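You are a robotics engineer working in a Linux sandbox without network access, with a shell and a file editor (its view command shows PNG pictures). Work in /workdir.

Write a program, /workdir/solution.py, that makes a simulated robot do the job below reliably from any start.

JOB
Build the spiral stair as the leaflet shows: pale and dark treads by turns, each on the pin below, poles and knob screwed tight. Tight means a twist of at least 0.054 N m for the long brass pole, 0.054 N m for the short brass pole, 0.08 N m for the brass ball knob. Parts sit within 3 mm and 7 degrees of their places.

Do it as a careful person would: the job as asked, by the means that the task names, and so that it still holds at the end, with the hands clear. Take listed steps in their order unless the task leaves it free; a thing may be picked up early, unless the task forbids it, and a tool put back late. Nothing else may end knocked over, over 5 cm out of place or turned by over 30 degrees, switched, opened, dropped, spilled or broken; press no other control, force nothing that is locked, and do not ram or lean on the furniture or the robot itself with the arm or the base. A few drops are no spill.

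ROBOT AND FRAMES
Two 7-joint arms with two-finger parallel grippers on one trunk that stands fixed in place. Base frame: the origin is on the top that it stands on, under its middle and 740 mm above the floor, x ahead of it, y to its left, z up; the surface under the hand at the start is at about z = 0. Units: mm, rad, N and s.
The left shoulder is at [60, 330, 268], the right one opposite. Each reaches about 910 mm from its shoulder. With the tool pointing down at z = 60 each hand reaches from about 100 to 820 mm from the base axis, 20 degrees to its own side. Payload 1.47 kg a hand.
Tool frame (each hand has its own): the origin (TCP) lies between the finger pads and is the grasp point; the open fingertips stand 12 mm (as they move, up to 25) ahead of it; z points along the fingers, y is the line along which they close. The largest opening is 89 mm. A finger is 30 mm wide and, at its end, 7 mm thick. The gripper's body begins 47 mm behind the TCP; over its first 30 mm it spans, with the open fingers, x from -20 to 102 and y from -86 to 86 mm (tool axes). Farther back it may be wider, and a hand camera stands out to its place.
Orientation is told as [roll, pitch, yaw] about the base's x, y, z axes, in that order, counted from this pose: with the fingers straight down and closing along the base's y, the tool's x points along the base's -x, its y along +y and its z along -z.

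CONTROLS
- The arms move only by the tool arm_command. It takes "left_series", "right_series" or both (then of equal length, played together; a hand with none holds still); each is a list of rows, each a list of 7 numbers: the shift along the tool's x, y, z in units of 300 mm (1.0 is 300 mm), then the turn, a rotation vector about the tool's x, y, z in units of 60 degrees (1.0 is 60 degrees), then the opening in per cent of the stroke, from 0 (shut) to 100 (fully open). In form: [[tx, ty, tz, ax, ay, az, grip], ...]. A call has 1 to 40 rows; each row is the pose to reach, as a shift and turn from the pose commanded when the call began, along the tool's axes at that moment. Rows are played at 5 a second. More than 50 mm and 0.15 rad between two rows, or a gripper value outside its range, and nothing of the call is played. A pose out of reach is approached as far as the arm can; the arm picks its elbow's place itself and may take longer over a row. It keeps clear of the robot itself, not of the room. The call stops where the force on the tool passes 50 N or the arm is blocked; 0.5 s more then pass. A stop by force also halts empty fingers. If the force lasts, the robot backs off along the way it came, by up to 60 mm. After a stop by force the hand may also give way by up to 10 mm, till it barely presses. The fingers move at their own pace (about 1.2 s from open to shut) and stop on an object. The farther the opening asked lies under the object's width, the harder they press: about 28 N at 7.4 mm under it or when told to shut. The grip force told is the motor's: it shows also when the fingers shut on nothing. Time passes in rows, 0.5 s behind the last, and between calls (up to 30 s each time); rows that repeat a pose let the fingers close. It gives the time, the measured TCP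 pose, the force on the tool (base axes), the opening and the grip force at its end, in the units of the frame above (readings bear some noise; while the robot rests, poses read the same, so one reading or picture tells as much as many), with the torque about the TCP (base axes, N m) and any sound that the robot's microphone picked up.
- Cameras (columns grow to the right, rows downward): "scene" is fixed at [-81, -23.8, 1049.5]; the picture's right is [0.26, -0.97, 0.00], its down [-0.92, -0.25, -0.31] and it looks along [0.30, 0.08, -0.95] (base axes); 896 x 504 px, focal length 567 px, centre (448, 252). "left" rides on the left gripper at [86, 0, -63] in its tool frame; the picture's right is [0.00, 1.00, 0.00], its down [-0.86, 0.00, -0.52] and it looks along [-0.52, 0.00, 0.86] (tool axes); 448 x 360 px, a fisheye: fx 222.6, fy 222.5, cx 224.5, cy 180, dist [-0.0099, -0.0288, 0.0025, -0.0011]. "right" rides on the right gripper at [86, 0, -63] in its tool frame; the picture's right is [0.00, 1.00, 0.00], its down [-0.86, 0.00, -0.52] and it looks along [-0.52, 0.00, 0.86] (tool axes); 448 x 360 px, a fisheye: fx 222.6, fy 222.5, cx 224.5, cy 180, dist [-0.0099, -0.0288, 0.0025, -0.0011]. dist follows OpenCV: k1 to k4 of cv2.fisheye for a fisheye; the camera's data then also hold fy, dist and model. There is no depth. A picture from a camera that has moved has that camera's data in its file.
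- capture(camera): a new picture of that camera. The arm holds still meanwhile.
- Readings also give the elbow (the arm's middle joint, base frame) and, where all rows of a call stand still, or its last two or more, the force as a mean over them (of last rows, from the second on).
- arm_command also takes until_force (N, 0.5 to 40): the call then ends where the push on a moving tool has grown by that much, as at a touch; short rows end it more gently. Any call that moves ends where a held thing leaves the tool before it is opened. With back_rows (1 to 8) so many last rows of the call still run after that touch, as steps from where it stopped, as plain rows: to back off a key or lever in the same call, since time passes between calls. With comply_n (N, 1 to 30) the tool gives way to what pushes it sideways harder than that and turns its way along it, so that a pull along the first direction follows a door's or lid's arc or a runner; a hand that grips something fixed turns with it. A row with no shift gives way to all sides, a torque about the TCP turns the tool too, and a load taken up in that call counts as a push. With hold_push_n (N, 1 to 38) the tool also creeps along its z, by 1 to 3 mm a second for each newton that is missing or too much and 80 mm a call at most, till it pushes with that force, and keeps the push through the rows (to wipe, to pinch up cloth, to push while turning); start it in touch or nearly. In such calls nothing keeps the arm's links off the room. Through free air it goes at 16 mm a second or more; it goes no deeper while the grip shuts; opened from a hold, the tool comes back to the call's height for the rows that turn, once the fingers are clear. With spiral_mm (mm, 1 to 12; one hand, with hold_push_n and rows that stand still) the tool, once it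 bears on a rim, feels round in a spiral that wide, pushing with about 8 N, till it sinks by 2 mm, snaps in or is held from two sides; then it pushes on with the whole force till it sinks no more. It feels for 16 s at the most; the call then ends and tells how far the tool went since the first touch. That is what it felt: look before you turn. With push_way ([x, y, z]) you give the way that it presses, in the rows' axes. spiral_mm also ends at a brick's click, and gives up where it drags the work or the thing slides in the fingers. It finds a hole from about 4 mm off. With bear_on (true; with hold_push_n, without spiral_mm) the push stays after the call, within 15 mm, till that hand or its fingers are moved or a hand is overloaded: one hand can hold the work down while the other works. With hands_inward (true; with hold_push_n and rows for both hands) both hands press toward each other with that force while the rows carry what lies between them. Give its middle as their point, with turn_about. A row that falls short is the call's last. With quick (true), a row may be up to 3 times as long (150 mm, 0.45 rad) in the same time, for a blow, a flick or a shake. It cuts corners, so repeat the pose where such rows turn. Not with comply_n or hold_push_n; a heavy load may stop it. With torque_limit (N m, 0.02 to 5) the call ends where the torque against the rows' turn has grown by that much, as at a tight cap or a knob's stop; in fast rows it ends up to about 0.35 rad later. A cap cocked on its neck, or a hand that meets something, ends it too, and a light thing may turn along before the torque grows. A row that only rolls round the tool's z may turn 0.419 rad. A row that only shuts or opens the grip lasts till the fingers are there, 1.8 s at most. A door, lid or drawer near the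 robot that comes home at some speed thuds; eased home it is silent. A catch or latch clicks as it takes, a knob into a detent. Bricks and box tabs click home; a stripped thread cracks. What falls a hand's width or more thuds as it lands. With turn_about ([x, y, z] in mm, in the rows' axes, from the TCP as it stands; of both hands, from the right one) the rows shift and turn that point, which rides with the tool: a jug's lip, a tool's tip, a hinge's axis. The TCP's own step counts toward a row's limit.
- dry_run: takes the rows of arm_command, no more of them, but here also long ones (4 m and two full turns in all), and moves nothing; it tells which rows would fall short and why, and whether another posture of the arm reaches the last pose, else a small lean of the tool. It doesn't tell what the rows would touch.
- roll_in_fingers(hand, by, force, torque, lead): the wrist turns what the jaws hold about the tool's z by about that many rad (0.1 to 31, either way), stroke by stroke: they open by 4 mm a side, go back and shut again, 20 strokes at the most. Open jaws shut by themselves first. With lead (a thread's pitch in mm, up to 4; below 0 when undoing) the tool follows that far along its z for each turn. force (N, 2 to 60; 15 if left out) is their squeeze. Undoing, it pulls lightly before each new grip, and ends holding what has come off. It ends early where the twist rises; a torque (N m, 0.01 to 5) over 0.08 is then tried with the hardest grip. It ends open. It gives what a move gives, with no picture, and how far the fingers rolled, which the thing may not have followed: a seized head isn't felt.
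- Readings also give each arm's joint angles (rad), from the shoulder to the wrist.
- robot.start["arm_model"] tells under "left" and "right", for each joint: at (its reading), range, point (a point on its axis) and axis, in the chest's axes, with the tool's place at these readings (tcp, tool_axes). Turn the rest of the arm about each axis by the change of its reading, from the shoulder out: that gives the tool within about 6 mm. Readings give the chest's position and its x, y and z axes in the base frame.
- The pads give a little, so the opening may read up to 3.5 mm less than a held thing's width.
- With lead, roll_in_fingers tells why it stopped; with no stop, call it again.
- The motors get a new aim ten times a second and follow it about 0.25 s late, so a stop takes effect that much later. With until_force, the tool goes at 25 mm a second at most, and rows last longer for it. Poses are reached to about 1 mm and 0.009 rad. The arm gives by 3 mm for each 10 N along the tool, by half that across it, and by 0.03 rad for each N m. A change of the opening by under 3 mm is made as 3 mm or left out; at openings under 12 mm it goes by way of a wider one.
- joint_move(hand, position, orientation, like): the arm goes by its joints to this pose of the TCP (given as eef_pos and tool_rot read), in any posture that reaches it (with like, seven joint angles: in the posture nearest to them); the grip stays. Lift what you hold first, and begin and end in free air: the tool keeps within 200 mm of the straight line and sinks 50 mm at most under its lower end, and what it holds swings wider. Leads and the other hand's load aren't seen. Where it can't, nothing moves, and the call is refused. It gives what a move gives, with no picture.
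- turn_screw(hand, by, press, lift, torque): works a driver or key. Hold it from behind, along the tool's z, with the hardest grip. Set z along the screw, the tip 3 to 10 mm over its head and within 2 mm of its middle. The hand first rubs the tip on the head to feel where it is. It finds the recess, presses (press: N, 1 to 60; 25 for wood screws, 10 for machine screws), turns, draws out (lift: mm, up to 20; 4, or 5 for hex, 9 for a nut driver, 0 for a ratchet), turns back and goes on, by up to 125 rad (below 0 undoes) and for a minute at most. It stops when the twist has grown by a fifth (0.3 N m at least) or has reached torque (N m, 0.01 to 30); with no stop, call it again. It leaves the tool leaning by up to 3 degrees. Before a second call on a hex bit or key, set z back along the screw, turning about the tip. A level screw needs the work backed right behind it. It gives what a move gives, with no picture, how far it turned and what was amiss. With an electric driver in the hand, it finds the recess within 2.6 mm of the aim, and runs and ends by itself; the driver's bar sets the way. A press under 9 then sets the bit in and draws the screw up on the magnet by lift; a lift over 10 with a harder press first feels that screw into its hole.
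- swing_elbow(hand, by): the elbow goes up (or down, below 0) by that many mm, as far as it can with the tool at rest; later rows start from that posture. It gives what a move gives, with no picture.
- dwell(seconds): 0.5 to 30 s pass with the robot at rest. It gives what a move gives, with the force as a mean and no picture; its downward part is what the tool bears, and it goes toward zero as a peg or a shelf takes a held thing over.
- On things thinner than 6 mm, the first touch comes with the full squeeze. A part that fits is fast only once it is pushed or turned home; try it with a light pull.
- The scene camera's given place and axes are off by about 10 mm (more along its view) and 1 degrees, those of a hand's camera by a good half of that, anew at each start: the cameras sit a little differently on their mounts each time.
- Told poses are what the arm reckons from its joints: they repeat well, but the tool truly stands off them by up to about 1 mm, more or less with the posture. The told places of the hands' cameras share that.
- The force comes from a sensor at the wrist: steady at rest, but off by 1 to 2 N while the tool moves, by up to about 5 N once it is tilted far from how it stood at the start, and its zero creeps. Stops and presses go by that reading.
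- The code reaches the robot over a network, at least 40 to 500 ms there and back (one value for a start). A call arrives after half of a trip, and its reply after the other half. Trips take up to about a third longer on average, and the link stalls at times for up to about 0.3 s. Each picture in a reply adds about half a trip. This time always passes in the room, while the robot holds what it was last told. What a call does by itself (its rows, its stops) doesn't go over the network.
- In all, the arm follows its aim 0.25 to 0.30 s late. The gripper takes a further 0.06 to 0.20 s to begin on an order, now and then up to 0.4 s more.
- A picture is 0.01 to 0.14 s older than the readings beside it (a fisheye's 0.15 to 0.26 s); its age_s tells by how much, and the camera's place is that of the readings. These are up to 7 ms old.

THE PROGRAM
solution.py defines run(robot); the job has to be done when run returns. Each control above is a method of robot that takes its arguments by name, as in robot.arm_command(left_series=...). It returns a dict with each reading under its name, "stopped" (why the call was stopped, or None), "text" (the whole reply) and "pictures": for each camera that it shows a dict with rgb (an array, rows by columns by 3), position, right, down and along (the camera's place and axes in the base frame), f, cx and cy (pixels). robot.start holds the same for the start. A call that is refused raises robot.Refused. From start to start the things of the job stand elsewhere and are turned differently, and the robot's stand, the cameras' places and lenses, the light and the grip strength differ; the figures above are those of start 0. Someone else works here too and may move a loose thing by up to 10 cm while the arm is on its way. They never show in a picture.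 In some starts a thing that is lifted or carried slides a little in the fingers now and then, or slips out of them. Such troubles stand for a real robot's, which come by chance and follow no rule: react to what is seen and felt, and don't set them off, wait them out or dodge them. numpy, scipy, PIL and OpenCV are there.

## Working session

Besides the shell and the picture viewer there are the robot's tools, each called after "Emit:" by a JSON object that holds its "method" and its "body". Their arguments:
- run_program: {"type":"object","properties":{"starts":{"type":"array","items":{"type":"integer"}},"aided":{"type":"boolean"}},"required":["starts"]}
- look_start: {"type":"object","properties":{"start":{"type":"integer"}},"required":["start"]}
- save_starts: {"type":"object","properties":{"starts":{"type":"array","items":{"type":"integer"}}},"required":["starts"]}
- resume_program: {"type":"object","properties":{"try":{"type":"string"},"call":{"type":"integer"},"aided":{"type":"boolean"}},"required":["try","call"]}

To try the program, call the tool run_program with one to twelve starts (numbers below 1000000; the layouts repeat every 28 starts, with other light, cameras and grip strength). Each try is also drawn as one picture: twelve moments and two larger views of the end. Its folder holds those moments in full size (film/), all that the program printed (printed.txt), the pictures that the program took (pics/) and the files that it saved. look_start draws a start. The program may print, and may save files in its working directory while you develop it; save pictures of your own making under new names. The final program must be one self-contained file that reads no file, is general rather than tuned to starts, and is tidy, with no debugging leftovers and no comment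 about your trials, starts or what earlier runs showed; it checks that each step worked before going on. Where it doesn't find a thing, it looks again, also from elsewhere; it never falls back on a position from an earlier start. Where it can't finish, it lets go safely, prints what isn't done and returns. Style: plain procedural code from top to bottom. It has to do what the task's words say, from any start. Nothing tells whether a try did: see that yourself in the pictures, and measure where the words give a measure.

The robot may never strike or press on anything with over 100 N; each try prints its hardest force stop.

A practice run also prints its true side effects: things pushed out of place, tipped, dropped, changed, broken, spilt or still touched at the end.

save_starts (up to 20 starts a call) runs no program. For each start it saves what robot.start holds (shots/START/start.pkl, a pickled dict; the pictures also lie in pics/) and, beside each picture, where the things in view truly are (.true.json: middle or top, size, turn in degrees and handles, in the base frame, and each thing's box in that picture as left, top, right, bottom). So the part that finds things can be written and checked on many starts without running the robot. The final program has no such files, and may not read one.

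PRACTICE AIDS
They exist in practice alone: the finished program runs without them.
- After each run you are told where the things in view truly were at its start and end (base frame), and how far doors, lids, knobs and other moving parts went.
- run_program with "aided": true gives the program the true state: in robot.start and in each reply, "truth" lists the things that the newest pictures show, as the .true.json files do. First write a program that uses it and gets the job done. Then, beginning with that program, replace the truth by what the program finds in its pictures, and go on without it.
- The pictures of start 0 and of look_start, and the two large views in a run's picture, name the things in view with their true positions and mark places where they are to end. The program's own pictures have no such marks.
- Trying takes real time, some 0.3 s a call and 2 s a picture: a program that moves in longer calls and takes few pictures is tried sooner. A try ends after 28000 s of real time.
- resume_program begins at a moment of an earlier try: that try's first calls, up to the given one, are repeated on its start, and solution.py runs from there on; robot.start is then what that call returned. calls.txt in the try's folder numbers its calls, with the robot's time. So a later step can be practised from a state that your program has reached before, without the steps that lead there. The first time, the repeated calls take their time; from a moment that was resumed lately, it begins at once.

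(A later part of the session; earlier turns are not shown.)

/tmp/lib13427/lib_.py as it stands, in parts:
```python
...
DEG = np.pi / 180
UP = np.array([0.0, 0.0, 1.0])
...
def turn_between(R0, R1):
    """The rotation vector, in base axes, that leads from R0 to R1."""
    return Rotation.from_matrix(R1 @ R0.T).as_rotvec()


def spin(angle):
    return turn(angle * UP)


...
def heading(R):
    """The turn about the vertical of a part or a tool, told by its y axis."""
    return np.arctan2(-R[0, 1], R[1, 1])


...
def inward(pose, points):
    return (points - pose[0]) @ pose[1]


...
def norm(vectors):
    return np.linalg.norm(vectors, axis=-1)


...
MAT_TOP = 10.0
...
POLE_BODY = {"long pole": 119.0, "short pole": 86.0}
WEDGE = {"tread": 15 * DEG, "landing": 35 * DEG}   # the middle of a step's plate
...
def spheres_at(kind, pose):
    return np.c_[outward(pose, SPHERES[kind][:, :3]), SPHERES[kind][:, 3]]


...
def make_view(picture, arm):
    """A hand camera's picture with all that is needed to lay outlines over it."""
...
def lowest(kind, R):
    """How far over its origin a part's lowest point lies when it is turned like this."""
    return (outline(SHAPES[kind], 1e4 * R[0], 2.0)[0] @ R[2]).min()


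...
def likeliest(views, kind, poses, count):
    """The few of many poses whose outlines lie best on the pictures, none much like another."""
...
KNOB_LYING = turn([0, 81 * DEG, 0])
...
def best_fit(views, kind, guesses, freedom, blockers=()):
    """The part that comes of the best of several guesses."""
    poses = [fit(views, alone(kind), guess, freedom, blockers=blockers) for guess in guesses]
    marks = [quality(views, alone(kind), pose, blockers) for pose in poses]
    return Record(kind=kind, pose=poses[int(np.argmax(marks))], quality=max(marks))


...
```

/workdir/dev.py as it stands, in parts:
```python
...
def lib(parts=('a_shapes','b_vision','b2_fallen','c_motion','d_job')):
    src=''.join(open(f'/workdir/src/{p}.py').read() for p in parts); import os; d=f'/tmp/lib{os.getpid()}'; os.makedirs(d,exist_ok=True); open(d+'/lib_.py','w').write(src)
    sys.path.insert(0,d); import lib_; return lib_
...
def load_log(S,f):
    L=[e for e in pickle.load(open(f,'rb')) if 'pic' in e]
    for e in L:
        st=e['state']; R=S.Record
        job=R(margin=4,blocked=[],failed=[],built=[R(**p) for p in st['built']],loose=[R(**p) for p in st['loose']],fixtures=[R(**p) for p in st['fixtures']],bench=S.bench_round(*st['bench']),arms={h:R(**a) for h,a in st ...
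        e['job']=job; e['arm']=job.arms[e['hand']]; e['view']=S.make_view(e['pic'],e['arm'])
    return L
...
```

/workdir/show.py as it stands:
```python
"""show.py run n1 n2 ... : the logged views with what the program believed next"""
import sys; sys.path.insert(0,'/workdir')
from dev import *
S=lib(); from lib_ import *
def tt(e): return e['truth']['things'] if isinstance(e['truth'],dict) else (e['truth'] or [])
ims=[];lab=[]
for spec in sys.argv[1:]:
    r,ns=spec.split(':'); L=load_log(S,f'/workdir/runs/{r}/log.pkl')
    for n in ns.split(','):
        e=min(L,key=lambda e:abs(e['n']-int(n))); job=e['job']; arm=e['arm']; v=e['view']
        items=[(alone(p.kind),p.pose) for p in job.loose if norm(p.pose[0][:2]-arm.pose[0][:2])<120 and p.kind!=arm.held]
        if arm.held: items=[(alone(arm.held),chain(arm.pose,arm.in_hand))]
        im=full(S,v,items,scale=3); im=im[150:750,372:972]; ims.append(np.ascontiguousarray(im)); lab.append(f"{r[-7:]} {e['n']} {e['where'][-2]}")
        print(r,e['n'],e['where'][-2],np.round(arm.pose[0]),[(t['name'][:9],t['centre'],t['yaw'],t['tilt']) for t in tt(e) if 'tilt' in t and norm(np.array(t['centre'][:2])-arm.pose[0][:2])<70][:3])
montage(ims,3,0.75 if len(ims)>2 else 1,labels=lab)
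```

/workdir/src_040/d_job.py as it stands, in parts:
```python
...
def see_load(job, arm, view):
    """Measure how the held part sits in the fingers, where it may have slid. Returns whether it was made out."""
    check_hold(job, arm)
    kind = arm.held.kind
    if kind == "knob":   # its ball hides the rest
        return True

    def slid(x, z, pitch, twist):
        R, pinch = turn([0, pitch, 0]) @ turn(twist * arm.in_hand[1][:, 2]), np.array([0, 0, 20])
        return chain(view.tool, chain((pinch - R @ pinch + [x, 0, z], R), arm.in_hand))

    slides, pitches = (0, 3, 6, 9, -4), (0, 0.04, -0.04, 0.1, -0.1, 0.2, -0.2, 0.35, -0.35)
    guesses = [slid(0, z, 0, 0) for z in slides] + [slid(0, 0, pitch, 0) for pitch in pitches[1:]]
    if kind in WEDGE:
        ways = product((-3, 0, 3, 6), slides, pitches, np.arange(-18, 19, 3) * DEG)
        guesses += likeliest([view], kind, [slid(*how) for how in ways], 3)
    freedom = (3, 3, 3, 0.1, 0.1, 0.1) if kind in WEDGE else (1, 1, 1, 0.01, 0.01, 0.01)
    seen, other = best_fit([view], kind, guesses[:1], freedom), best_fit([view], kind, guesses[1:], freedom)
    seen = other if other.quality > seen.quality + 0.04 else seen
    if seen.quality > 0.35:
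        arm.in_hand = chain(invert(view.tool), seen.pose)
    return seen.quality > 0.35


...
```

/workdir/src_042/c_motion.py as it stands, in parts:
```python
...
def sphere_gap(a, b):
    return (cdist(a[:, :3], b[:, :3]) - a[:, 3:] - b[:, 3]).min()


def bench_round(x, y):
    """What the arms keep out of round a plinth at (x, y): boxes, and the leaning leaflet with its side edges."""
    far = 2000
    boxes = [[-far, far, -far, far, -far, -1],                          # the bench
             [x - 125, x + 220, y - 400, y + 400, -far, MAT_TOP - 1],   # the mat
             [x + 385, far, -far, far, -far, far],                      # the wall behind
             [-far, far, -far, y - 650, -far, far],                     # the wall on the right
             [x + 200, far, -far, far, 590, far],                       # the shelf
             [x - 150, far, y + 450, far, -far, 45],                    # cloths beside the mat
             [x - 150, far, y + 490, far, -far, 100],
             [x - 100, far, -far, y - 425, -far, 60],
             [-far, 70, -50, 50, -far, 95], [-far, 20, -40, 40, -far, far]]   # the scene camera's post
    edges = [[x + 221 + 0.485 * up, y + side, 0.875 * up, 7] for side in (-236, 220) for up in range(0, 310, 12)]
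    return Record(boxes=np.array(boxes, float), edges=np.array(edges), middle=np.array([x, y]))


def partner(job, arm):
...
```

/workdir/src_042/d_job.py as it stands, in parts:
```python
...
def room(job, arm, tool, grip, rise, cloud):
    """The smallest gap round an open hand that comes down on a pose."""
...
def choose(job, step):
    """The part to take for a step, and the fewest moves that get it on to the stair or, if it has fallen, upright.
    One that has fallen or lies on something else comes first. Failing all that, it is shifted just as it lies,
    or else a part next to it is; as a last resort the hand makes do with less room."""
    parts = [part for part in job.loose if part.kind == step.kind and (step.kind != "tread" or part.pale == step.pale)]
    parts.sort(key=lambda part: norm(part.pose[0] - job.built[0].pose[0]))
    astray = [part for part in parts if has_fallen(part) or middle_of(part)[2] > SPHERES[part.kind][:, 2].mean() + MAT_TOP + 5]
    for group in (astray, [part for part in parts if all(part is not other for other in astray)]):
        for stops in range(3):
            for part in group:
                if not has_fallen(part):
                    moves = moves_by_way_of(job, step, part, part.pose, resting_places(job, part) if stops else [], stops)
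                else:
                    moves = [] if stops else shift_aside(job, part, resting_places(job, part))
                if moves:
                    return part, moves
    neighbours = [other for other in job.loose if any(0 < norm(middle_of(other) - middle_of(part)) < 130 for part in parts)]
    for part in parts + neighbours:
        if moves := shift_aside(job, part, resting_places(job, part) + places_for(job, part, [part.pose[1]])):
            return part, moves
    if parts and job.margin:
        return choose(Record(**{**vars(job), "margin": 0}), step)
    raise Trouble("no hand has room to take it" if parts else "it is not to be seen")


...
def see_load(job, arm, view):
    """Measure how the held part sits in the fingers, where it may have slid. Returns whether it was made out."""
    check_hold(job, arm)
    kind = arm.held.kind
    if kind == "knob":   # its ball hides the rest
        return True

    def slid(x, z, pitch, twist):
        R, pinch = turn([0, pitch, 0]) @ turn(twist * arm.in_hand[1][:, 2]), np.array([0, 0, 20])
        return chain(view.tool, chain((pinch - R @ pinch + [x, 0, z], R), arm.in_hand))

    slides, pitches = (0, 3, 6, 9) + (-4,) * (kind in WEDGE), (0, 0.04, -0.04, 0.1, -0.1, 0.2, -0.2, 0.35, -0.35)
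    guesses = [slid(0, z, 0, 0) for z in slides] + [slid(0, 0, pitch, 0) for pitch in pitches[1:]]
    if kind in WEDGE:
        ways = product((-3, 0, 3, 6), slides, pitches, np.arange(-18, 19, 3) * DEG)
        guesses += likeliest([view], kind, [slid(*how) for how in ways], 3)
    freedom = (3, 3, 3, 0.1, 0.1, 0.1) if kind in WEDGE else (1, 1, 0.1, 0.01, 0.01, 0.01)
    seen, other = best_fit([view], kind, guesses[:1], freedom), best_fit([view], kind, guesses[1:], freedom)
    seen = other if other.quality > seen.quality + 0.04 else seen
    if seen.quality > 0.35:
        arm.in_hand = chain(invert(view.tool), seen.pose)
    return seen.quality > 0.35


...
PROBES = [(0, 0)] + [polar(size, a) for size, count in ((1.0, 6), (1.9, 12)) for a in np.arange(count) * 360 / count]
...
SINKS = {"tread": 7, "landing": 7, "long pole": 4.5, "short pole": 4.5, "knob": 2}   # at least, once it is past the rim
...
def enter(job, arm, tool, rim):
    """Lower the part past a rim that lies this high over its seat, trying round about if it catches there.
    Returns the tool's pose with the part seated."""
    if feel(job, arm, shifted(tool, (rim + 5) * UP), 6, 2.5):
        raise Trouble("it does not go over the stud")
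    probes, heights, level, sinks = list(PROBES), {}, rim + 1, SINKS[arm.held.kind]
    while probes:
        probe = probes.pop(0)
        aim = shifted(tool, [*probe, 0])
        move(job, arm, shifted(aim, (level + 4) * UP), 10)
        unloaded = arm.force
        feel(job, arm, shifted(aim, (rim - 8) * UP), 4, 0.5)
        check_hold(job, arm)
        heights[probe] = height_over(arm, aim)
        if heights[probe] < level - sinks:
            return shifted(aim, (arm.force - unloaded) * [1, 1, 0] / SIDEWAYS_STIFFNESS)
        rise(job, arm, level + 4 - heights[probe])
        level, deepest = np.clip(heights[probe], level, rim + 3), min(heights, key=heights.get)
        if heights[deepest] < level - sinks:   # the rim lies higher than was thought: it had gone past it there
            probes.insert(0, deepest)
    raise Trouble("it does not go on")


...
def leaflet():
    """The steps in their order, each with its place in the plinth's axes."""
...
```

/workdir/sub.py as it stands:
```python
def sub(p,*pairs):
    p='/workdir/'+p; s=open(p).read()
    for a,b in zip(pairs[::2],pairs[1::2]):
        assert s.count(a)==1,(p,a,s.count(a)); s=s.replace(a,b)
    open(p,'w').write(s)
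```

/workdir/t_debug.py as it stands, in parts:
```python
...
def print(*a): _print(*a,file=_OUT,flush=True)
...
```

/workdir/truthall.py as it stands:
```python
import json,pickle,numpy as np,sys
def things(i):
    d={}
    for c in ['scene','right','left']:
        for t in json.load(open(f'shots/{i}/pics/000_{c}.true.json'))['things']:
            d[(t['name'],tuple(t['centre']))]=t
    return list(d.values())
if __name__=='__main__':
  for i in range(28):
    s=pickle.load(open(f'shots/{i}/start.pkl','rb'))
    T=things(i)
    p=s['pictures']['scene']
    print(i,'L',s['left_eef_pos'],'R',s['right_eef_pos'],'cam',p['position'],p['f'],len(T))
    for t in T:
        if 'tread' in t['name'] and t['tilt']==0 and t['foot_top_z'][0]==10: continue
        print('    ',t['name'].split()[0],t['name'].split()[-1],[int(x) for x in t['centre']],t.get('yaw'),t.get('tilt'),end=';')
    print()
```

```bash
cd /workdir; python - <<'E'
import pickle,numpy as np
L=pickle.load(open('/workdir/runs/045_start161/log.pkl','rb'))
for e in L:
    if 455<=e['n']<=560 and e.get('truth'):
        a=e['state']['arms'][e['hand']]
        print(e['n'],e['where'][-2],np.round(a['pose'][0],1),np.round(a['pose'][1][:,2],3),[(t['name'][:6],t['centre'],t['yaw'],t['tilt'],t['foot_top_z']) for t in e['truth'] if 'pole' in t['name'] or 'plinth' in t['name']])
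import truthall
seen={}
for i in range(28):
    T=truthall.things(i)
    T=T if isinstance(T,list) else list(T.values())
    pl=[t for t in T if 'plinth' in t['name']]
    if not pl: continue
    p=np.array(pl[0]['centre'])
    for t in T:
        if not any(k in t['name'] for k in ('tread','landing','brass','plinth')):
            seen.setdefault(t['name'],set()).add(str((np.array(t['centre'])-p*[1,1,0]).round(-1).tolist())+str([ (np.array(c)-p*[1,1,0]).round(-1).tolist() for c in t.get('corners',[])])+str(t.get('top_z',t.get('size'))))
for k,v in seen.items(): print(k,list(v)[:4])
E
python show.py 045_start161:465,480 045_start159:668
```

```text
456 pick_up [380.4 264.4 161.7] [-0.003  0.001 -1.   ] [('long b', [324.0, -80.0, 103.0], 75.0, 0, [39.0, 167.0]), ('short ', [382.0, 265.0, 58.0], 90.0, 0, [10.0, 105.0])]
465 line_up [342.5 -68.8 253.5] [-0.007  0.002 -1.   ] [('long b', [324.0, -80.0, 103.0], 75.0, 0, [39.0, 167.0]), ('short ', [342.0, -69.0, 225.0], 90.0, 0, [177.0, 272.0]), ('slate ', [324.0, -80.0, 29.0], -90.0, 0, [10.0, 48.0])]
480 line_up [335.7 -71.5 253.3] [ 0.089  0.047 -0.995] [('long b', [324.0, -76.0, 104.0], -147.0, 0, [40.0, 168.0]), ('short ', [343.0, -68.0, 219.0], -104.0, 12, [170.0, 267.0]), ('slate ', [324.0, -76.0, 29.0], -91.0, 0, [10.0, 48.0])]
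546 put_down [ 393.5 -264.3  161. ] [-0.024 -0.055 -0.998] [('long b', [324.0, -76.0, 104.0], -147.0, 0, [40.0, 168.0]), ('short ', [392.0, -271.0, 126.0], 121.0, 8, [78.0, 174.0]), ('slate ', [324.0, -76.0, 29.0], -91.0, 0, [10.0, 48.0])]
045_start161 465 line_up [342. -69. 254.] [('dark waln', [307.0, -108.0, 121.0], -149.0, 2), ('pale mapl', [296.0, -96.0, 104.0], -179.0, 2), ('pale mapl', [352.0, -97.0, 173.0], -59.0, 2)]
045_start161 480 line_up [336. -72. 253.] [('dark waln', [307.0, -104.0, 121.0], -149.0, 2), ('pale mapl', [295.0, -92.0, 104.0], -180.0, 2), ('pale mapl', [352.0, -93.0, 173.0], -60.0, 2)]
045_start159 668 tour [ 432. -397.  169.] [('railed la', [459.0, -360.0, 45.0], 57.0, 0)]
```

View /tmp/v.png

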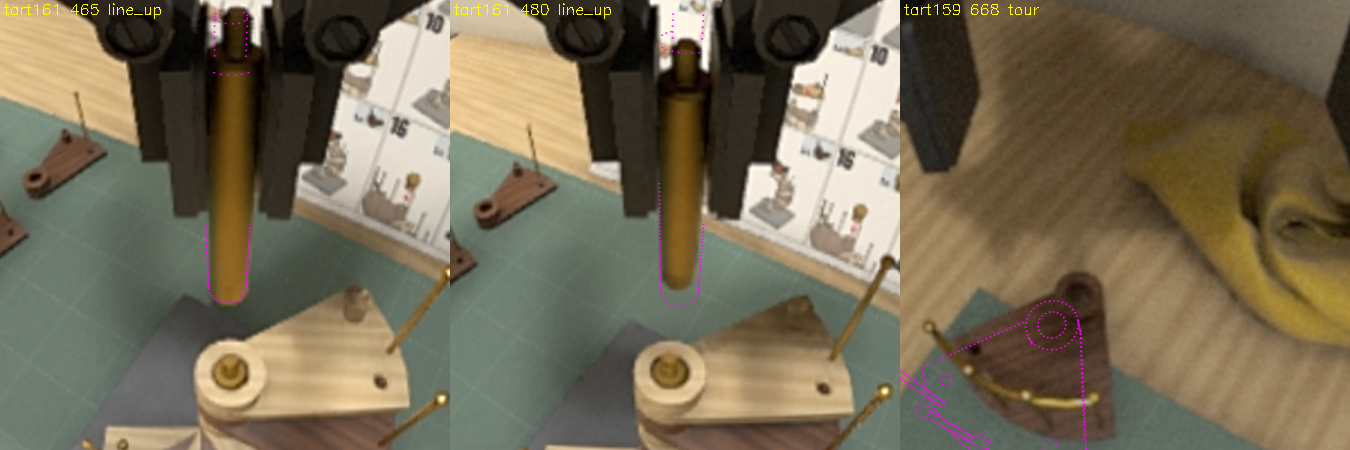

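```bash
cd /workdir; grep -h "see_load.*w1[12]\." runs/03[1-9]_*/debug.txt runs/04*/debug.txt | sed -E 's/.*see_load q([0-9.]+)\/([0-9.]+) d\[([^]]*)\] r\[([^]]*)\].*/\1 \2 \3 \4/; s/,//g' | awk '{n++; if ($2-$1>0.02 || $3*$3>1.5 || $5*$5>2 || $7*$7>2) print} END{print n}'; grep -n "def fit" -A45 src/b_vision.py
```

```text
0.58 0.60 -0.4 -0.5 0.5 -0.0 -0.2 -0.0
0.55 0.60 1.1 -0.3 -3.3 0.0 0.3 0.0
0.72 0.75 -0.5 0.4 0.0 -0.3 0.2 0.0
0.62 0.64 -0.3 0.4 -0.5 0.0 0.5 -0.0
0.66 0.68 0.4 0.7 0.3 0.1 0.2 -0.0
0.65 0.69 0.3 0.5 -3.8 -0.1 0.1 0.0
0.65 0.68 -0.4 -0.1 0.4 0.3 0.3 0.0
0.75 0.78 -0.8 -0.5 -0.2 0.3 0.4 -0.0
0.64 0.69 0.3 0.3 -3.7 0.2 0.1 -0.0
0.69 0.75 0.3 0.4 -0.3 -0.2 2.2 0.0
0.72 0.74 -0.5 -0.7 -0.7 0.2 0.4 0.0
0.64 0.70 0.7 -0.4 -0.8 0.1 2.4 -0.0
0.71 0.73 -0.0 -0.7 -1.0 -0.4 0.8 0.0
0.62 0.67 1.8 -0.8 0.5 -0.0 2.1 0.0
0.66 0.69 -0.4 -0.8 -0.4 -0.2 0.8 0.0
0.62 0.65 -0.3 0.7 0.4 0.4 0.2 -0.0
0.64 0.71 1.2 -0.1 -0.7 0.2 2.5 -0.0
0.70 0.74 0.6 0.3 -0.4 0.3 2.6 -0.0
0.69 0.74 1.0 0.0 -3.9 0.3 0.2 0.0
0.63 0.69 1.3 0.6 -3.6 0.1 0.5 -0.0
0.64 0.66 0.2 0.0 0.4 0.3 0.1 0.0
0.73 0.75 0.1 -0.3 -0.8 -0.3 0.9 0.0
0.60 0.62 -0.2 0.2 0.4 -0.2 0.2 0.0
0.63 0.66 -0.9 -0.5 -0.4 0.3 0.4 0.0
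0.65 0.68 0.4 0.1 0.8 0.5 0.3 -0.0
0.57 0.62 2.1 -0.5 0.7 -0.0 2.0 -0.0
0.64 0.66 -0.5 -0.6 -0.2 -0.1 0.4 0.0
0.70 0.72 -0.7 0.9 -0.4 0.4 0.2 -0.0
0.72 0.74 -0.1 0.9 -0.3 0.2 0.6 -0.0
0.62 0.69 0.6 -0.3 0.4 -0.4 2.0 0.0
0.58 0.62 -0.6 0.1 0.3 -0.1 -0.1 -0.0
0.57 0.67 0.9 -0.0 -0.3 0.4 2.3 -0.0
0.62 0.67 0.7 -0.8 -3.5 0.3 0.2 0.0
0.64 0.67 -0.7 -0.4 0.1 -0.0 0.1 0.0
0.71 0.74 -0.1 0.5 -0.3 0.3 0.7 0.0
0.61 0.70 0.5 0.0 -0.2 -0.2 2.3 0.0
0.64 0.66 -0.6 -0.6 -0.1 -0.7 0.3 0.0
0.33 0.69 0.0 0.6 -2.8 0.2 -0.4 0.0
0.61 0.63 0.3 -0.8 0.5 0.2 -0.1 0.0
0.64 0.66 -0.2 -0.8 0.0 0.6 0.2 0.0
0.65 0.76 -0.1 0.3 -0.3 0.3 2.2 -0.0
0.62 0.64 -0.3 0.1 -0.0 0.1 0.2 -0.0
0.63 0.66 -0.1 0.1 -0.1 -0.1 0.4 0.0
0.66 0.69 -0.0 -0.4 -0.6 -0.4 0.6 0.0
0.71 0.74 -0.8 -0.3 -0.4 -0.3 0.5 -0.0
0.65 0.72 0.5 -0.2 -3.6 0.5 0.3 0.0
0.62 0.67 0.8 0.8 -2.9 -0.1 0.2 0.0
0.62 0.64 0.1 0.1 -0.2 -0.3 0.4 0.0
0.66 0.69 -0.4 -0.8 -0.0 -0.3 0.3 -0.0
0.68 0.72 -0.0 -0.3 -0.7 -0.1 0.6 -0.0
0.72 0.75 -0.5 -0.4 -0.6 0.3 0.5 0.0
0.68 0.71 -0.7 -0.3 -0.8 -0.7 0.4 0.0
0.59 0.61 0.0 -0.9 -0.0 -0.6 0.5 0.0
0.62 0.68 0.3 0.3 -0.0 -0.2 2.5 0.0
0.65 0.69 -1.0 -0.2 -0.0 -0.0 0.8 0.0
0.67 0.70 -0.4 -0.0 -0.0 0.4 0.5 0.0
0.65 0.70 0.4 0.7 -0.0 0.1 2.1 -0.0
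0.62 0.64 0.9 0.1 0.0 0.1 -0.5 -0.0
0.64 0.66 -0.4 0.1 -0.0 0.0 0.2 -0.0
0.74 0.76 -0.7 -0.2 -0.0 0.0 0.9 0.0
0.74 0.77 -0.6 -0.2 -0.0 -0.1 0.9 0.0
0.57 0.60 -0.5 0.7 -0.0 0.0 0.3 -0.0
0.63 0.69 1.5 -0.4 -0.3 -0.5 5.9 0.0
0.35 0.60 -6.0 0.5 0.3 -0.3 -2.3 0.0
0.57 0.63 -1.2 -0.3 3.1 -0.0 0.4 -0.0
0.68 0.72 -2.5 0.3 2.1 -1.0 -1.8 0.9
0.72 0.74 -0.9 -0.6 -0.0 -0.1 0.7 0.0
0.66 0.69 0.7 -0.4 0.0 -0.2 0.1 -0.0
0.59 0.61 -0.0 -0.7 0.0 0.2 -0.3 0.0
195
191:def fit(views, group, pose, freedom, reaches=(5, 3, 2, 1.5), blockers=(), expected=None):
192-    """Shift and turn an outline onto the pictures' edges. Freedom is how far from the expected pose
193-    it may be along and about x, y and z."""
194-    expected = expected or pose
195-    pull = np.diag(0.5 / np.array(freedom, float) ** 2)
196-    for reach in reaches:
197-        rows, offsets, weights = [np.zeros((0, 6))], [[]], [[]]
198-        for view in views:
199-            points, uv, normals = seen_edges(view, group, pose, blockers)
200-            if len(points):
201-                rates = pixel_rates(view, points, normals)
202-                offset, weight = nearest_edges(view, uv, normals, reach)
203-                rows.append(np.c_[rates, np.cross(points - pose[0], rates)])
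204-                offsets.append(offset)
205-                weights.append(weight)
206-        J, offsets, weights = np.vstack(rows), np.concatenate(offsets), np.concatenate(weights)
207-        back, change = np.r_[expected[0] - pose[0], turn_between(pose[1], expected[1])], np.zeros(6)
208-        for width in (2, 1, 0.5, 0.5):
209-            w = weights / (1 + ((offsets - J @ change) / max(width * reach / 3, 0.3)) ** 2)
210-            change = np.linalg.solve(J.T @ (J * w[:, None]) + pull, J.T @ (w * offsets) + pull @ back)
211-        pose = pose[0] + change[:3], turn(change[3:]) @ pose[1]
212-    return pose
213-
214-
215-def likeliest(views, kind, poses, count):
216-    """The few of many poses whose outlines lie best on the pictures, none much like another."""
217-    places, turns = np.array([p for p, _ in poses]), np.array([R for _, R in poses])
218-    points, ways = FACES[kind]
219-    points, ways = places[:, None] + points @ turns.transpose(0, 2, 1), ways @ turns.transpose(0, 2, 1)
220-    scores = 0
221-    for view in views:
222-        uv = project(view, points)
223-        along = project(view, points + 0.1 * ways) - uv
224-        normals = along[..., ::-1] * [1, -1] / np.maximum(norm(along), 1e-9)[..., None]
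225-        scores = scores + (agreement(view.soft_field, uv, normals) * in_sight(view, uv)).sum(1)
226-    chosen = []
227-    for _ in range(count):
228-        best = scores.argmax()
229-        chosen.append(poses[best])
230-        scores[norm(points - points[best]).max(1) < 5] = -np.inf
231-    return chosen
232-
233-
234-def upper_edges(solids):
235-    """The edges that show from above, with thin rods as lines: enough to compare many poses quickly."""
236-    eye = np.array([1.0, 1.0, 1e4])
```

```bash
cd /workdir; cat truthall.py; python - <<'E'
import json,glob,numpy as np
seen={}
for i in range(28):
    T={}
    for f in glob.glob(f'/workdir/shots/{i}/pics/*.true.json'):
        d=json.load(open(f)); d=d if isinstance(d,list) else d.get('things',d)
        for t in d: T[t['name']]=t
    pl=[t for n,t in T.items() if 'long brass' in n]
    if not pl: continue
    p=np.array(pl[0].get('centre'))-[113,345,0]; p[2]=0
    for n,t in T.items():
        if not any(k in n for k in ('tread','landing','brass','plinth')):
            seen.setdefault(n,set()).add(str((np.array(t['centre'])-p).round(-1).tolist())+str([(np.array(c)-p).round(-1).tolist() for c in t.get('corners',[])])+str(t.get('top_z',t.get('size'))))
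for k,v in seen.items(): print(k,len(v),list(v)[:3])
E
```

```text
import json,pickle,numpy as np,sys
def things(i):
    d={}
    for c in ['scene','right','left']:
        for t in json.load(open(f'shots/{i}/pics/000_{c}.true.json'))['things']:
            d[(t['name'],tuple(t['centre']))]=t
    return list(d.values())
if __name__=='__main__':
  for i in range(28):
    s=pickle.load(open(f'shots/{i}/start.pkl','rb'))
    T=things(i)
    p=s['pictures']['scene']
    print(i,'L',s['left_eef_pos'],'R',s['right_eef_pos'],'cam',p['position'],p['f'],len(T))
    for t in T:
        if 'tread' in t['name'] and t['tilt']==0 and t['foot_top_z'][0]==10: continue
        print('    ',t['name'].split()[0],t['name'].split()[-1],[int(x) for x in t['centre']],t.get('yaw'),t.get('tilt'),end=';')
    print()
teal t-shirt 2 ['[-20.0, 520.0, 30.0][[-120.0, 550.0, 0.0], [50.0, 420.0, 10.0], [90.0, 500.0, 10.0], [-10.0, 630.0, 10.0]]120.0', '[-20.0, 520.0, 30.0][[-120.0, 550.0, 0.0], [50.0, 420.0, 10.0], [90.0, 510.0, 10.0], [-10.0, 630.0, 10.0]]120.0']
stair leaflet 7 ['[310.0, -20.0, 130.0][][420.0, 193.0, 265.0]', '[320.0, 10.0, 130.0][][420.0, 193.0, 265.0]', '[320.0, 0.0, 130.0][][420.0, 193.0, 265.0]']
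```

```bash
cd /workdir; cat > pz.py <<'E'
import pickle,numpy as np,glob,sys
out=[]
for d in sorted(glob.glob('runs/03[1-9]_*')+glob.glob('runs/04[025]_*')):
    try: L=pickle.load(open(d+'/log.pkl','rb'))
    except Exception: continue
    for e in L:
        if e.get('truth') and 'line_up' in e['where']:
            a=e['state']['arms'][e['hand']]
            if a['held'] and ('pole' in a['held'] or a['held']=='knob'):
                nm={'long pole':'long brass','short pole':'short brass','knob':'knob'}[a['held']]
                for t in e['truth']:
                    if nm in t['name']:
                        half={'long pole':64,'short pole':47.5,'knob':15.5}[a['held']]
                        c=(np.array(t['centre'])-a['pose'][0])@a['pose'][1]; b=a['in_hand'][0]+half*a['in_hand'][1][:,2]
                        out.append((d[5:],e['n'],a['held'],np.round(c-b,1),t['tilt']))
for k in ('long pole','short pole','knob'):
    D=np.array([o[3] for o in out if o[2]==k]); print(k,len(D),D.mean(0).round(1),D.std(0).round(1))
for o in out:
    if abs(o[3]).max()>2.2 or o[4]>2: print(o)
E
python pz.py
```

```text
long pole 97 [ 0.4 -0.1  0. ] [1.2 0.4 0.7]
short pole 96 [ 0.4 -0.1 -0.2] [0.9 0.4 0.8]
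knob 92 [0.5 0.3 0.3] [4.5 2.8 3.9]
('032_start30', 134, 'long pole', array([ 1.5, -0.7,  4.2]), 0)
('032_start62', 627, 'knob', array([ 0.7, -0.8, -1.4]), 5)
('034_start58', 326, 'short pole', array([ 2.4,  0. , -0.4]), 0)
('034_start83', 72, 'long pole', array([ 3.5, -0.6,  0.1]), 0)
('036_start108', 72, 'long pole', array([ 3.3, -0.2,  0.2]), 0)
('036_start108', 654, 'knob', array([ 2.3,  0.7, -0.7]), 1)
('038_start120', 630, 'knob', array([1.3, 0.2, 0.2]), 3)
('039_start132', 71, 'long pole', array([ 2.5,  0.4, -0.1]), 0)
('040_start134', 131, 'long pole', array([ 1. , -0.1,  4.6]), 0)
('040_start141', 603, 'knob', array([42.3, 27. , 36.7]), 85)
('040_start144', 616, 'knob', array([-0.6,  0.6, -3.5]), 8)
('042_start150', 71, 'long pole', array([ 2.7, -0. , -0. ]), 0)
('042_start153', 92, 'long pole', array([ 3.3,  0.4, -0. ]), 0)
('045_start161', 480, 'short pole', array([-0.9,  0.3,  5.9]), 12)
('045_start161', 654, 'short pole', array([ 3.1, -0.1, -0.5]), 0)
('045_start166', 70, 'long pole', array([ 2.6, -0.3,  0. ]), 0)
```

```bash
cd /workdir; cat > pl.py <<'E'
import pickle,numpy as np,glob,sys
for d in sorted(sum((glob.glob(f'runs/{r}_*') for r in sys.argv[1:]),[])):
    L=pickle.load(open(d+'/log.pkl','rb')); step='start'; last=None; s=''; off={}
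    for e in L:
        if e['where'][0]=='step': step=e['where'][1]
        for t in e.get('truth') or []:
            if 'plinth' in t['name']:
                c=(*t['centre'][:2],t['yaw'])
                if last is None: first=c; last=c
                if c!=last: s+=f" | {step}{'*' if 'line_up' in e['where'] or 'pick_up' in e['where'] or 'tour' in e['where'] else ''} {np.subtract(c,first).astype(int).tolist()}"
                last=c
            a=e['state']['arms'][e['hand']]
            if 'line_up' in e['where'] and a['held'] and 'pole' in a['held'] and a['held'][:4] in t['name'] and 'brass' in t['name']:
                s+=f" <{a['held'][:1]} x{((np.array(t['centre'])-a['pose'][0])@a['pose'][1])[0]:.1f}>"
    print(d[5:],s)
E
python pl.py 045 042
```

```text
042_start134  <l x0.8> | tread 1* [-1, 0, 0] <s x0.7> | tread 8* [-2, 0, 0]
042_start141  <l x-1.5> | tread 1* [-1, 1, 0] <s x-1.8> | tread 8* [-1, 0, 0]
042_start145  <l x0.1> | tread 1* [-1, 1, 0] <s x1.6>
042_start146  <l x0.9> <s x0.6>
042_start147  <l x-0.5> | tread 1* [-1, 0, 0] | tread 3 [0, 0, 0] <s x-0.1> | tread 8 [-1, 0, 1]
042_start148  <l x1.0> | tread 1* [-1, 0, 0] <s x2.1>
042_start149  <l x0.3> | tread 1* [-1, 0, 0] | tread 1 [0, 0, 0] <s x0.4> | tread 8 [-1, 0, 0]
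042_start150  <l x3.3> | tread 1* [-1, 0, 0] | tread 3 [0, 0, 0] <s x1.3> | tread 8 [-1, 0, 0]
042_start151  <l x1.2> <s x0.1>
042_start152  <l x0.8> | tread 1* [-1, 0, 0] <s x0.3>
042_start153  <l x3.3> <s x0.4>
042_start154  <l x-0.2> | tread 1* [-1, 1, 0] | tread 4 [0, 1, 0] <s x0.3> | tread 8* [-1, 1, 0]
045_start155  <l x-0.5> <s x0.1>
045_start156  <l x0.4> | tread 1* [-1, 0, 0] <s x-0.3>
045_start157  <l x-1.3> | tread 1* [-2, -1, 0] <s x-1.3>
045_start158  <l x0.4> <s x0.7> | tread 8 [0, 1, 0] | tread 8 [-1, 1, 0] | landing [0, 1, 0]
045_start159  <l x0.3> <s x0.9> | tread 8 [-1, 0, 0]
045_start160  <l x-0.5> | tread 1* [-2, 0, 0] <s x-0.3>
045_start161  <l x-0.4> | tread 1* [-1, 0, 0] <s x0.4> <s x-4.6> | short pole* [-1, 4, -1] <s x3.0>
045_start162  <l x-0.1> | tread 1* [-1, -1, 0] <s x-0.7>
045_start163  <l x1.4> <s x0.1> | tread 8* [-1, 0, 0]
045_start164  <l x1.0> <s x1.4> | tread 8 [-1, -1, 0]
045_start165  <l x1.8> | tread 1* [-1, 0, 0] <s x0.5> | tread 8 [-1, -1, 0]
045_start166  <l x2.8> <s x1.7>
```

```bash
cd /workdir; python - <<'E'
from sub import sub
sub('src/d_job.py','''    slides, pitches = (0, 3, 6, 9) + (-4,) * (kind in WEDGE), (0, 0.04, -0.04, 0.1, -0.1, 0.2, -0.2, 0.35, -0.35)
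    guesses = [slid(0, z, 0, 0) for z in slides] + [slid(0, 0, pitch, 0) for pitch in pitches[1:]]
    if kind in WEDGE:
        ways = product((-3, 0, 3, 6), slides, pitches, np.arange(-18, 19, 3) * DEG)
        guesses += likeliest([view], kind, [slid(*how) for how in ways], 3)
    freedom = (3, 3, 3, 0.1, 0.1, 0.1) if kind in WEDGE else (1, 1, 0.1, 0.01, 0.01, 0.01)
    seen, other = best_fit([view], kind, guesses[:1], freedom), best_fit([view], kind, guesses[1:], freedom)
    seen = other if other.quality > seen.quality + 0.04 else seen
''','''    slides, pitches = (3, 6, 9), (0.04, -0.04, 0.1, -0.1, 0.2, -0.2, 0.35, -0.35)
    if kind in WEDGE:
        ways = product((-3, 0, 3, 6), (-4, 0, *slides), (0, *pitches), np.arange(-18, 19, 3) * DEG)
        guesses = [slid(0, z, 0, 0) for z in (-4, *slides)] + [slid(0, 0, pitch, 0) for pitch in pitches]
        doubts = {0.04: guesses + likeliest([view], kind, [slid(*how) for how in ways], 3)}
    else:
        doubts = {0.04: [slid(x, z, 0, 0) for x, z in product((0, 2.5, -2.5), (0, *slides))],
                  0.2: [slid(0, z, pitch, 0) for z, pitch in product((0, 6), pitches)]}
    freedom = (3, 3, 3, 0.1, 0.1, 0.1) if kind in WEDGE else (1, 1, 0.1, 0.01, 0.01, 0.01)
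    fits = {doubt: best_fit([view], kind, guesses, freedom) for doubt, guesses in {0: [slid(0, 0, 0, 0)], **doubts}.items()}
    seen = fits[max(fits, key=lambda doubt: fits[doubt].quality - doubt)]   # a less likely slide has to fit better
''')
E
cat > pz2.py <<'E'
import sys; sys.path.insert(0,'/workdir')
from dev import *
import os
src=sys.argv[1]
code=''.join(open(f'/workdir/{src}/{p}.py').read() for p in ('a_shapes','b_vision','b2_fallen','c_motion','d_job')); S=types.ModuleType('x'); exec(code,S.__dict__); globals().update({k:v for k,v in S.__dict__.items() if not k.startswith('__')})
if not os.path.exists('/tmp/poleviews.pkl'):
    E=[]
    for d in sorted(glob.glob('runs/03[1-9]_*')+glob.glob('runs/04[025]_*')):
        try: L=pickle.load(open(d+'/log.pkl','rb'))
        except Exception: continue
        E+=[(d[5:],e) for e in L if e.get('truth') and 'line_up' in e['where'] and 'pole' in (e['state']['arms'][e['hand']]['held'] or '')]
    pickle.dump(E,open('/tmp/poleviews.pkl','wb'))
out=[]
for name,e in pickle.load(open('/tmp/poleviews.pkl','rb')):
    arm=Record(**e['state']['arms'][e['hand']]); kind=arm.held; arm.held=Record(kind=kind); v=make_view(e['pic'],arm)
    t=[t for t in e['truth'] if kind[:4] in t['name'] and 'brass' in t['name']]
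    if not t: continue
    b=arm.in_hand; see_load(None,arm,v); half=(POLE_BODY[kind]+9)/2
    truth=inward(v.tool,np.array(t[0]['centre'])-half*UP)
    out.append([*(arm.in_hand[0]-truth),norm(turn_between(b[1],arm.in_hand[1]))/DEG,*(b[0]-truth)])
    if abs(np.array(out[-1][:3])).max()>2.3 or out[-1][3]>1.8: print(name,e['n'],kind,np.round(out[-1],1),t[0]['tilt'])
out=np.array(out); ok=abs(out[:,0])<8; print(src,len(out),'mean',out[ok].mean(0).round(2),'sd',out[ok].std(0).round(2))
E
export OMP_NUM_THREADS=1 OPENBLAS_NUM_THREADS=1; python pz2.py src_042; python pz2.py src
```

```text
032_start30 134 long pole [-1.7  0.6 -4.2  0.2 -1.5  0.9 -4.2] 0
032_start30 421 short pole [-1.4  1.5 -0.3  2.3 -1.6  1.1 -0.3] 0
032_start33 352 short pole [ 1.2 -0.3  0.4  2.7  0.9  0.2  0.5] 0
032_start60 67 long pole [-0.2 -0.9 -0.2  1.9 -2.2 -0.  -0.1] 0
034_start33 385 short pole [ 0.7  0.2  0.4  2.7 -0.1  0.3  0.5] 0
034_start58 326 short pole [-2.1  0.2  0.4  2.8 -2.4 -0.1  0.4] 0
034_start69 71 long pole [-2.3 -1.  -0.   0.6 -2.  -0.5 -0. ] 0
034_start69 357 short pole [-2.4  0.3  0.8  0.9 -2.   0.7  0.8] 0
034_start74 72 long pole [-2.8 -0.2  0.1  0.2 -1.7  0.1  0.1] 1
034_start83 72 long pole [-2.7  0.8 -0.1  0.4 -3.7  0.7 -0.1] 0
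034_start83 368 short pole [-2.7  0.9  1.8  1.1 -2.   0.7 -1.2] 0
036_start108 72 long pole [-1.  -0.2 -0.3  2.5 -3.2  0.3 -0.2] 0
036_start108 358 short pole [-1.3 -0.5 -0.6  2.2 -1.2 -0.  -0.5] 2
038_start105 357 short pole [-0.1  1.3  0.3  2.7 -0.4  0.4  0.4] 0
038_start114 588 short pole [ 0.6 -0.1  0.7  2.4 -0.1  0.2  0.8] 0
038_start117 346 short pole [-0.8 -0.2  0.4  2.5 -1.5 -0.1  0.5] 0
038_start121 67 long pole [ 0.6 -0.7 -0.4  2.6 -2.  -0.  -0.3] 0
038_start121 386 short pole [-0.1 -0.   0.4  2.4 -0.4 -0.1  0.4] 0
039_start119 70 long pole [-3.4 -0.8  0.   1.7  1.2 -0.8  0.1] 1
039_start127 575 short pole [0.5 0.6 0.4 2.3 0.7 0.2 0.4] 0
039_start128 384 short pole [ 2.   0.1  0.7  5.8  0.  -0.1  1. ] 0
039_start129 70 long pole [-0.7 -2.3  0.2  0.5  0.  -0.4  0.2] 0
040_start134 131 long pole [-0.2 -0.3 -4.6  0.4 -1.  -0.1 -4.6] 0
040_start141 310 short pole [ 0.2 -0.5  0.3  2.8  0.1 -0.3  0.4] 0
040_start143 341 short pole [-3.  -0.1  0.2  0.8 -2.   0.3  0.3] 1
042_start134 320 short pole [-0.8  0.9  0.4  2.5 -1.1  0.6  0.4] 0
042_start147 400 short pole [ 0.5  0.7 -0.1  2.1  0.1 -0.  -0.1] 0
042_start150 71 long pole [-2.7  0.1  0.   0.3 -2.9 -0.1  0. ] 0
042_start153 92 long pole [-2.4 -0.5  0.   0.5 -3.4 -0.6  0. ] 0
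045_start161 465 short pole [ 0.9 -0.1  0.3  5.9 -0.6  0.3  0.6] 0
045_start161 480 short pole [-5.2  0.4 -5.5  2.3  0.8 -0.1 -5.9] 12
045_start161 654 short pole [-2.9 -0.   0.5  0.2 -3.2  0.1  0.5] 0
src_042 193 mean [-0.76 -0.06  0.1   0.72 -0.44  0.08  0.1 ] sd [1.   0.65 0.76 0.81 1.05 0.44 0.77]
032_start30 134 long pole [-1.7  0.6 -4.2  0.2 -1.5  0.9 -4.2] 0
034_start58 326 short pole [-2.5  0.2  0.4  0.8 -2.4 -0.1  0.4] 0
034_start69 71 long pole [-2.3 -1.  -0.   0.6 -2.  -0.5 -0. ] 0
034_start69 357 short pole [-2.4  0.3  0.8  0.9 -2.   0.7  0.8] 0
034_start74 72 long pole [-2.8 -0.2  0.1  0.2 -1.7  0.1  0.1] 1
034_start83 72 long pole [-2.7  0.8 -0.1  0.4 -3.7  0.7 -0.1] 0
034_start83 368 short pole [-2.7  0.9  1.8  1.1 -2.   0.7 -1.2] 0
036_start108 72 long pole [-4.   0.   2.8  0.8 -3.2  0.3 -0.2] 0
039_start129 70 long pole [-3.2 -1.9  6.2  0.5  0.  -0.4  0.2] 0
040_start134 131 long pole [-0.2 -0.3 -4.6  0.4 -1.  -0.1 -4.6] 0
040_start143 341 short pole [-3.  -0.1  0.2  0.8 -2.   0.3  0.3] 1
042_start150 71 long pole [-2.7  0.1  0.   0.3 -2.9 -0.1  0. ] 0
042_start153 92 long pole [-2.4 -0.5  0.   0.5 -3.4 -0.6  0. ] 0
045_start161 480 short pole [-5.1  0.4 -5.5  0.5  0.8 -0.1 -5.9] 12
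045_start161 654 short pole [-2.9 -0.   0.5  0.2 -3.2  0.1  0.5] 0
src 193 mean [-0.84 -0.06  0.16  0.49 -0.44  0.08  0.1 ] sd [0.98 0.64 0.9  0.24 1.05 0.44 0.77]
```

```bash
cd /workdir; python - <<'E'
from sub import sub
sub('src/d_job.py','''    slides, pitches = (3, 6, 9), (0.04, -0.04, 0.1, -0.1, 0.2, -0.2, 0.35, -0.35)
    if kind in WEDGE:
        ways = product((-3, 0, 3, 6), (-4, 0, *slides), (0, *pitches), np.arange(-18, 19, 3) * DEG)
        guesses = [slid(0, z, 0, 0) for z in (-4, *slides)] + [slid(0, 0, pitch, 0) for pitch in pitches]
        doubts = {0.04: guesses + likeliest([view], kind, [slid(*how) for how in ways], 3)}
    else:
        doubts = {0.04: [slid(x, z, 0, 0) for x, z in product((0, 2.5, -2.5), (0, *slides))],
                  0.2: [slid(0, z, pitch, 0) for z, pitch in product((0, 6), pitches)]}
    freedom = (3, 3, 3, 0.1, 0.1, 0.1) if kind in WEDGE else (1, 1, 0.1, 0.01, 0.01, 0.01)
    fits = {doubt: best_fit([view], kind, guesses, freedom) for doubt, guesses in {0: [slid(0, 0, 0, 0)], **doubts}.items()}
    seen = fits[max(fits, key=lambda doubt: fits[doubt].quality - doubt)]   # a less likely slide has to fit better
''','''    slides, pitches = (0, 3, 6, 9, -4), (0, 0.04, -0.04, 0.1, -0.1, 0.2, -0.2, 0.35, -0.35)
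    if kind in WEDGE:
        ways = product((-3, 0, 3, 6), slides, pitches, np.arange(-18, 19, 3) * DEG)
        guesses = [slid(0, z, 0, 0) for z in slides] + [slid(0, 0, pitch, 0) for pitch in pitches[1:]]
        guesses += likeliest([view], kind, [slid(*how) for how in ways], 3)
        freedom, doubt = (3, 3, 3, 0.1, 0.1, 0.1), 0.04
    else:   # a pole points away from the camera, so that a slide is easily seen where there is none
        guesses = [slid(0, z, pitch, 0) for z, pitch in product(slides[:4], pitches[:7])]
        freedom, doubt = (1, 1, 0.1, 0.01, 0.01, 0.01), 0.2
    seen, other = best_fit([view], kind, guesses[:1], freedom), best_fit([view], kind, guesses[1:], freedom)
    seen = other if other.quality > seen.quality + doubt else seen
''',
'''    probes, heights, level, sinks = list(PROBES), {}, rim + 1, SINKS[arm.held.kind]
''','''    probes, heights, level, sinks = list(PROBES), {}, rim + 1, SINKS[arm.held.kind]
    highest = rim + (3 if arm.held.kind in WEDGE else 7)   # a step can also catch on the stud, above its rim
''','np.clip(heights[probe], level, rim + 3)','np.clip(heights[probe], level, highest)')
E
export OMP_NUM_THREADS=1 OPENBLAS_NUM_THREADS=1; python pz2.py src; cat ent.py | head -30
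```

```text
032_start30 134 long pole [-1.7  0.6 -4.2  0.2 -1.5  0.9 -4.2] 0
034_start58 326 short pole [-2.5  0.2  0.4  0.8 -2.4 -0.1  0.4] 0
034_start69 71 long pole [-2.3 -1.  -0.   0.6 -2.  -0.5 -0. ] 0
034_start69 357 short pole [-2.4  0.3  0.8  0.9 -2.   0.7  0.8] 0
034_start74 72 long pole [-2.8 -0.2  0.1  0.2 -1.7  0.1  0.1] 1
034_start83 72 long pole [-2.7  0.8 -0.1  0.4 -3.7  0.7 -0.1] 0
036_start108 72 long pole [-3.3  0.  -0.2  0.3 -3.2  0.3 -0.2] 0
039_start119 70 long pole [-3.4 -0.8  0.   1.7  1.2 -0.8  0.1] 1
039_start129 70 long pole [-0.7 -2.3  0.2  0.5  0.  -0.4  0.2] 0
040_start134 131 long pole [-0.2 -0.3 -4.6  0.4 -1.  -0.1 -4.6] 0
040_start143 341 short pole [-3.  -0.1  0.2  0.8 -2.   0.3  0.3] 1
042_start150 71 long pole [-2.7  0.1  0.   0.3 -2.9 -0.1  0. ] 0
042_start153 92 long pole [-2.4 -0.5  0.   0.5 -3.4 -0.6  0. ] 0
045_start161 480 short pole [-10.9   0.5   2.3  10.9   0.8  -0.1  -5.9] 12
045_start161 654 short pole [-2.9 -0.   0.5  0.2 -3.2  0.1  0.5] 0
src 193 mean [-0.8  -0.07  0.12  0.49 -0.45  0.08  0.13] sd [0.91 0.65 0.64 0.25 1.05 0.44 0.64]
import re,glob,sys,ast,numpy as np
for kind in ('long pole','short pole','knob'):
    print('==',kind)
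    rows=[]
    for f in sorted(glob.glob('runs/03[1-9]_start*/debug.txt')+glob.glob('runs/04*_start*/debug.txt')):
        cur=None; feels=[]; on=False
        for l in open(f):
            m=re.search(r'choose ([a-z ]+?)( \d+)?:',l)
            if m: cur=m.group(1); on=False
            if cur!=kind: continue
            if 'line_up' in l: on=True; feels=[]
            m=re.search(r'feel (\w+) off (\[.*?\]) F(\[.*?\])',l)
            if m and on: feels.append((ast.literal_eval(m.group(2)),ast.literal_eval(m.group(3))))
            if on and ('roll_in' in l or 'does not go' in l):
                on=False
                if feels: rows.append((f.split('/')[1],len(feels),round(feels[-1][0][2]+1,1),round(float(np.hypot(*feels[-1][1][:2])),1),'' if 'torque asked' in l else 'X'))
    print(len(rows),'probes',np.bincount([r[1] for r in rows]))
    print('height',np.round(np.percentile([r[2] for r in rows if not r[4]],[0,10,50,90,100]),1),'side',np.round(np.percentile([r[3] for r in rows if not r[4]],[0,10,50,90,100]),1))
    print([r for r in rows if r[3]>3 or r[4] or r[1]>3])
```

```bash
cd /workdir; python - <<'E'
from sub import sub
sub('src/c_motion.py','''def bench_round(x, y):
    """What the arms keep out of round a plinth at (x, y): boxes, and the leaning leaflet with its side edges."""
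''','''def bench_round(x, y, cloths=True):
    """What the arms keep out of round a plinth at (x, y): boxes, and the leaning leaflet with its side edges."""
''','''             [x - 150, far, y + 450, far, -far, 45],                    # cloths beside the mat
             [x - 150, far, y + 490, far, -far, 100],
             [x - 100, far, -far, y - 425, -far, 60],
             [-far, 70, -50, 50, -far, 95], [-far, 20, -40, 40, -far, far]]   # the scene camera's post
''','''             [-far, 70, -50, 50, -far, 95], [-far, 20, -40, 40, -far, far]]   # the scene camera's post
    if cloths:   # they lie beside the mat
        boxes += [[x - 150, far, y + 450, far, -far, 45], [x - 150, far, y + 490, far, -far, 100],
                  [x - 100, far, -far, y - 425, -far, 60]]
''')
sub('src/d_job.py','''as a last resort the hand makes do with less room."""''','''as a last resort the hand makes do with less room, and may brush the cloths."""''',
'''        return choose(Record(**{**vars(job), "margin": 0}), step)''','''        return choose(Record(**{**vars(job), "margin": 0, "bench": bench_round(*job.bench.middle, cloths=False)}), step)''')
E
python why2.py 045_start159 760 | tail -3
cat > dead.py <<'E'
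import sys; sys.path.insert(0,'/workdir')
from dev import *
S=lib(); from lib_ import *
run,call,seed,count=sys.argv[1],int(sys.argv[2]),int(sys.argv[3]),int(sys.argv[4])
L=load_log(S,f'/workdir/runs/{run}/log.pkl'); e=[e for e in L if e['n']<=call][-1]
job=e['job']; rng=np.random.default_rng(seed); x0,y0=job.bench.middle; print(job.bench.middle,len(job.built))
for a in job.arms.values(): a.held=None
for k in range(count):
    kind=['landing','knob'][k%2]
    job.steps=leaflet()[-2 if kind=='landing' else -1:]
    while True:
        x,y=rng.uniform(-200,240),rng.uniform(-470,450)
        R=spin(rng.uniform(0,7))@(KNOB_LYING if kind=='knob' else np.eye(3))
        floor=MAT_TOP*(-125<x<220 and abs(y)<400)
        part=Record(kind=kind,pale=False,pose=(np.array([x0+x,y0+y,floor-lowest(kind,R)]),R))
        sp=spheres_at(kind,part.pose)
        if sphere_gap(sp,np.vstack([spheres_at(p.kind,p.pose) for p in job.built+job.fixtures]))>1 and not((sp[:,0]>x0+215)&(abs(sp[:,1]-y0)<230)).any(): break
    job.loose=[part]; t=time.time()
    try: r=len(choose(job,job.steps[0])[1])
    except Trouble: r='NONE'
    print(kind,round(x),round(y),round(heading(R)/DEG),r,round(time.time()-t),flush=True)
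E
export OMP_NUM_THREADS=1 OPENBLAS_NUM_THREADS=1; (timeout 550 python dead.py 045_start159 760 1 200 > /tmp/d1.txt 2>&1 & timeout 550 python dead.py 042_start153 700 2 200 > /tmp/d2.txt 2>&1; wait); for f in /tmp/d1.txt /tmp/d2.txt; do head -1 $f; wc -l $f; grep NONE $f; done
```

```text
(-13.9, 'right', 24, -108, 40, {'box0': 18, 'box1': 17, 'box3': 16, 'box9': -14}, True)
24
[]
[324.96656326  19.79789956] 14
92 /tmp/d1.txt
knob -135 284 -86 NONE 3
knob 240 -229 -19 NONE 4
knob -185 -298 -89 NONE 2
knob 217 127 -125 NONE 3
[274.03427432 -29.20208307] 15
19 /tmp/d2.txt
landing -124 -303 -118 NONE 4
```

```bash
cd /workdir; cat /tmp/d2.txt | paste - - -; sort -k6 -n -r /tmp/d1.txt | head -8; awk 'NR>1{c[$1" "$5]++} END{for(k in c) print k,c[k]}' /tmp/d1.txt
```

```text
[274.03427432 -29.20208307] 15	landing -85 -195 -33 2 2	knob -160 82 -68 3 12
landing -117 -419 110 2 4	knob -10 146 170 3 31	landing -28 -298 139 2 1
knob -60 380 -171 3 60	landing 105 -371 42 1 0	knob -111 344 -87 3 9
landing 174 123 163 2 11	knob -7 351 -114 3 18	landing -156 -434 -78 2 6
knob 1 356 -25 2 2	landing -31 426 -123 3 221	knob 137 -95 79 2 1
landing -124 -303 -118 NONE 4	knob -150 -452 -26 3 5	landing -156 -55 -164 2 3
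knob 130 59 -112 3 72		
knob 142 94 8 3 68
knob 134 79 8 3 60
knob -73 -380 -63 3 32
knob -132 -1 58 3 29
knob 170 -111 31 3 20
knob 129 -63 84 3 17
knob -173 120 -18 3 16
knob -153 113 153 3 15
knob NONE 4
knob 2 15
knob 3 26
landing 1 30
landing 2 16
```

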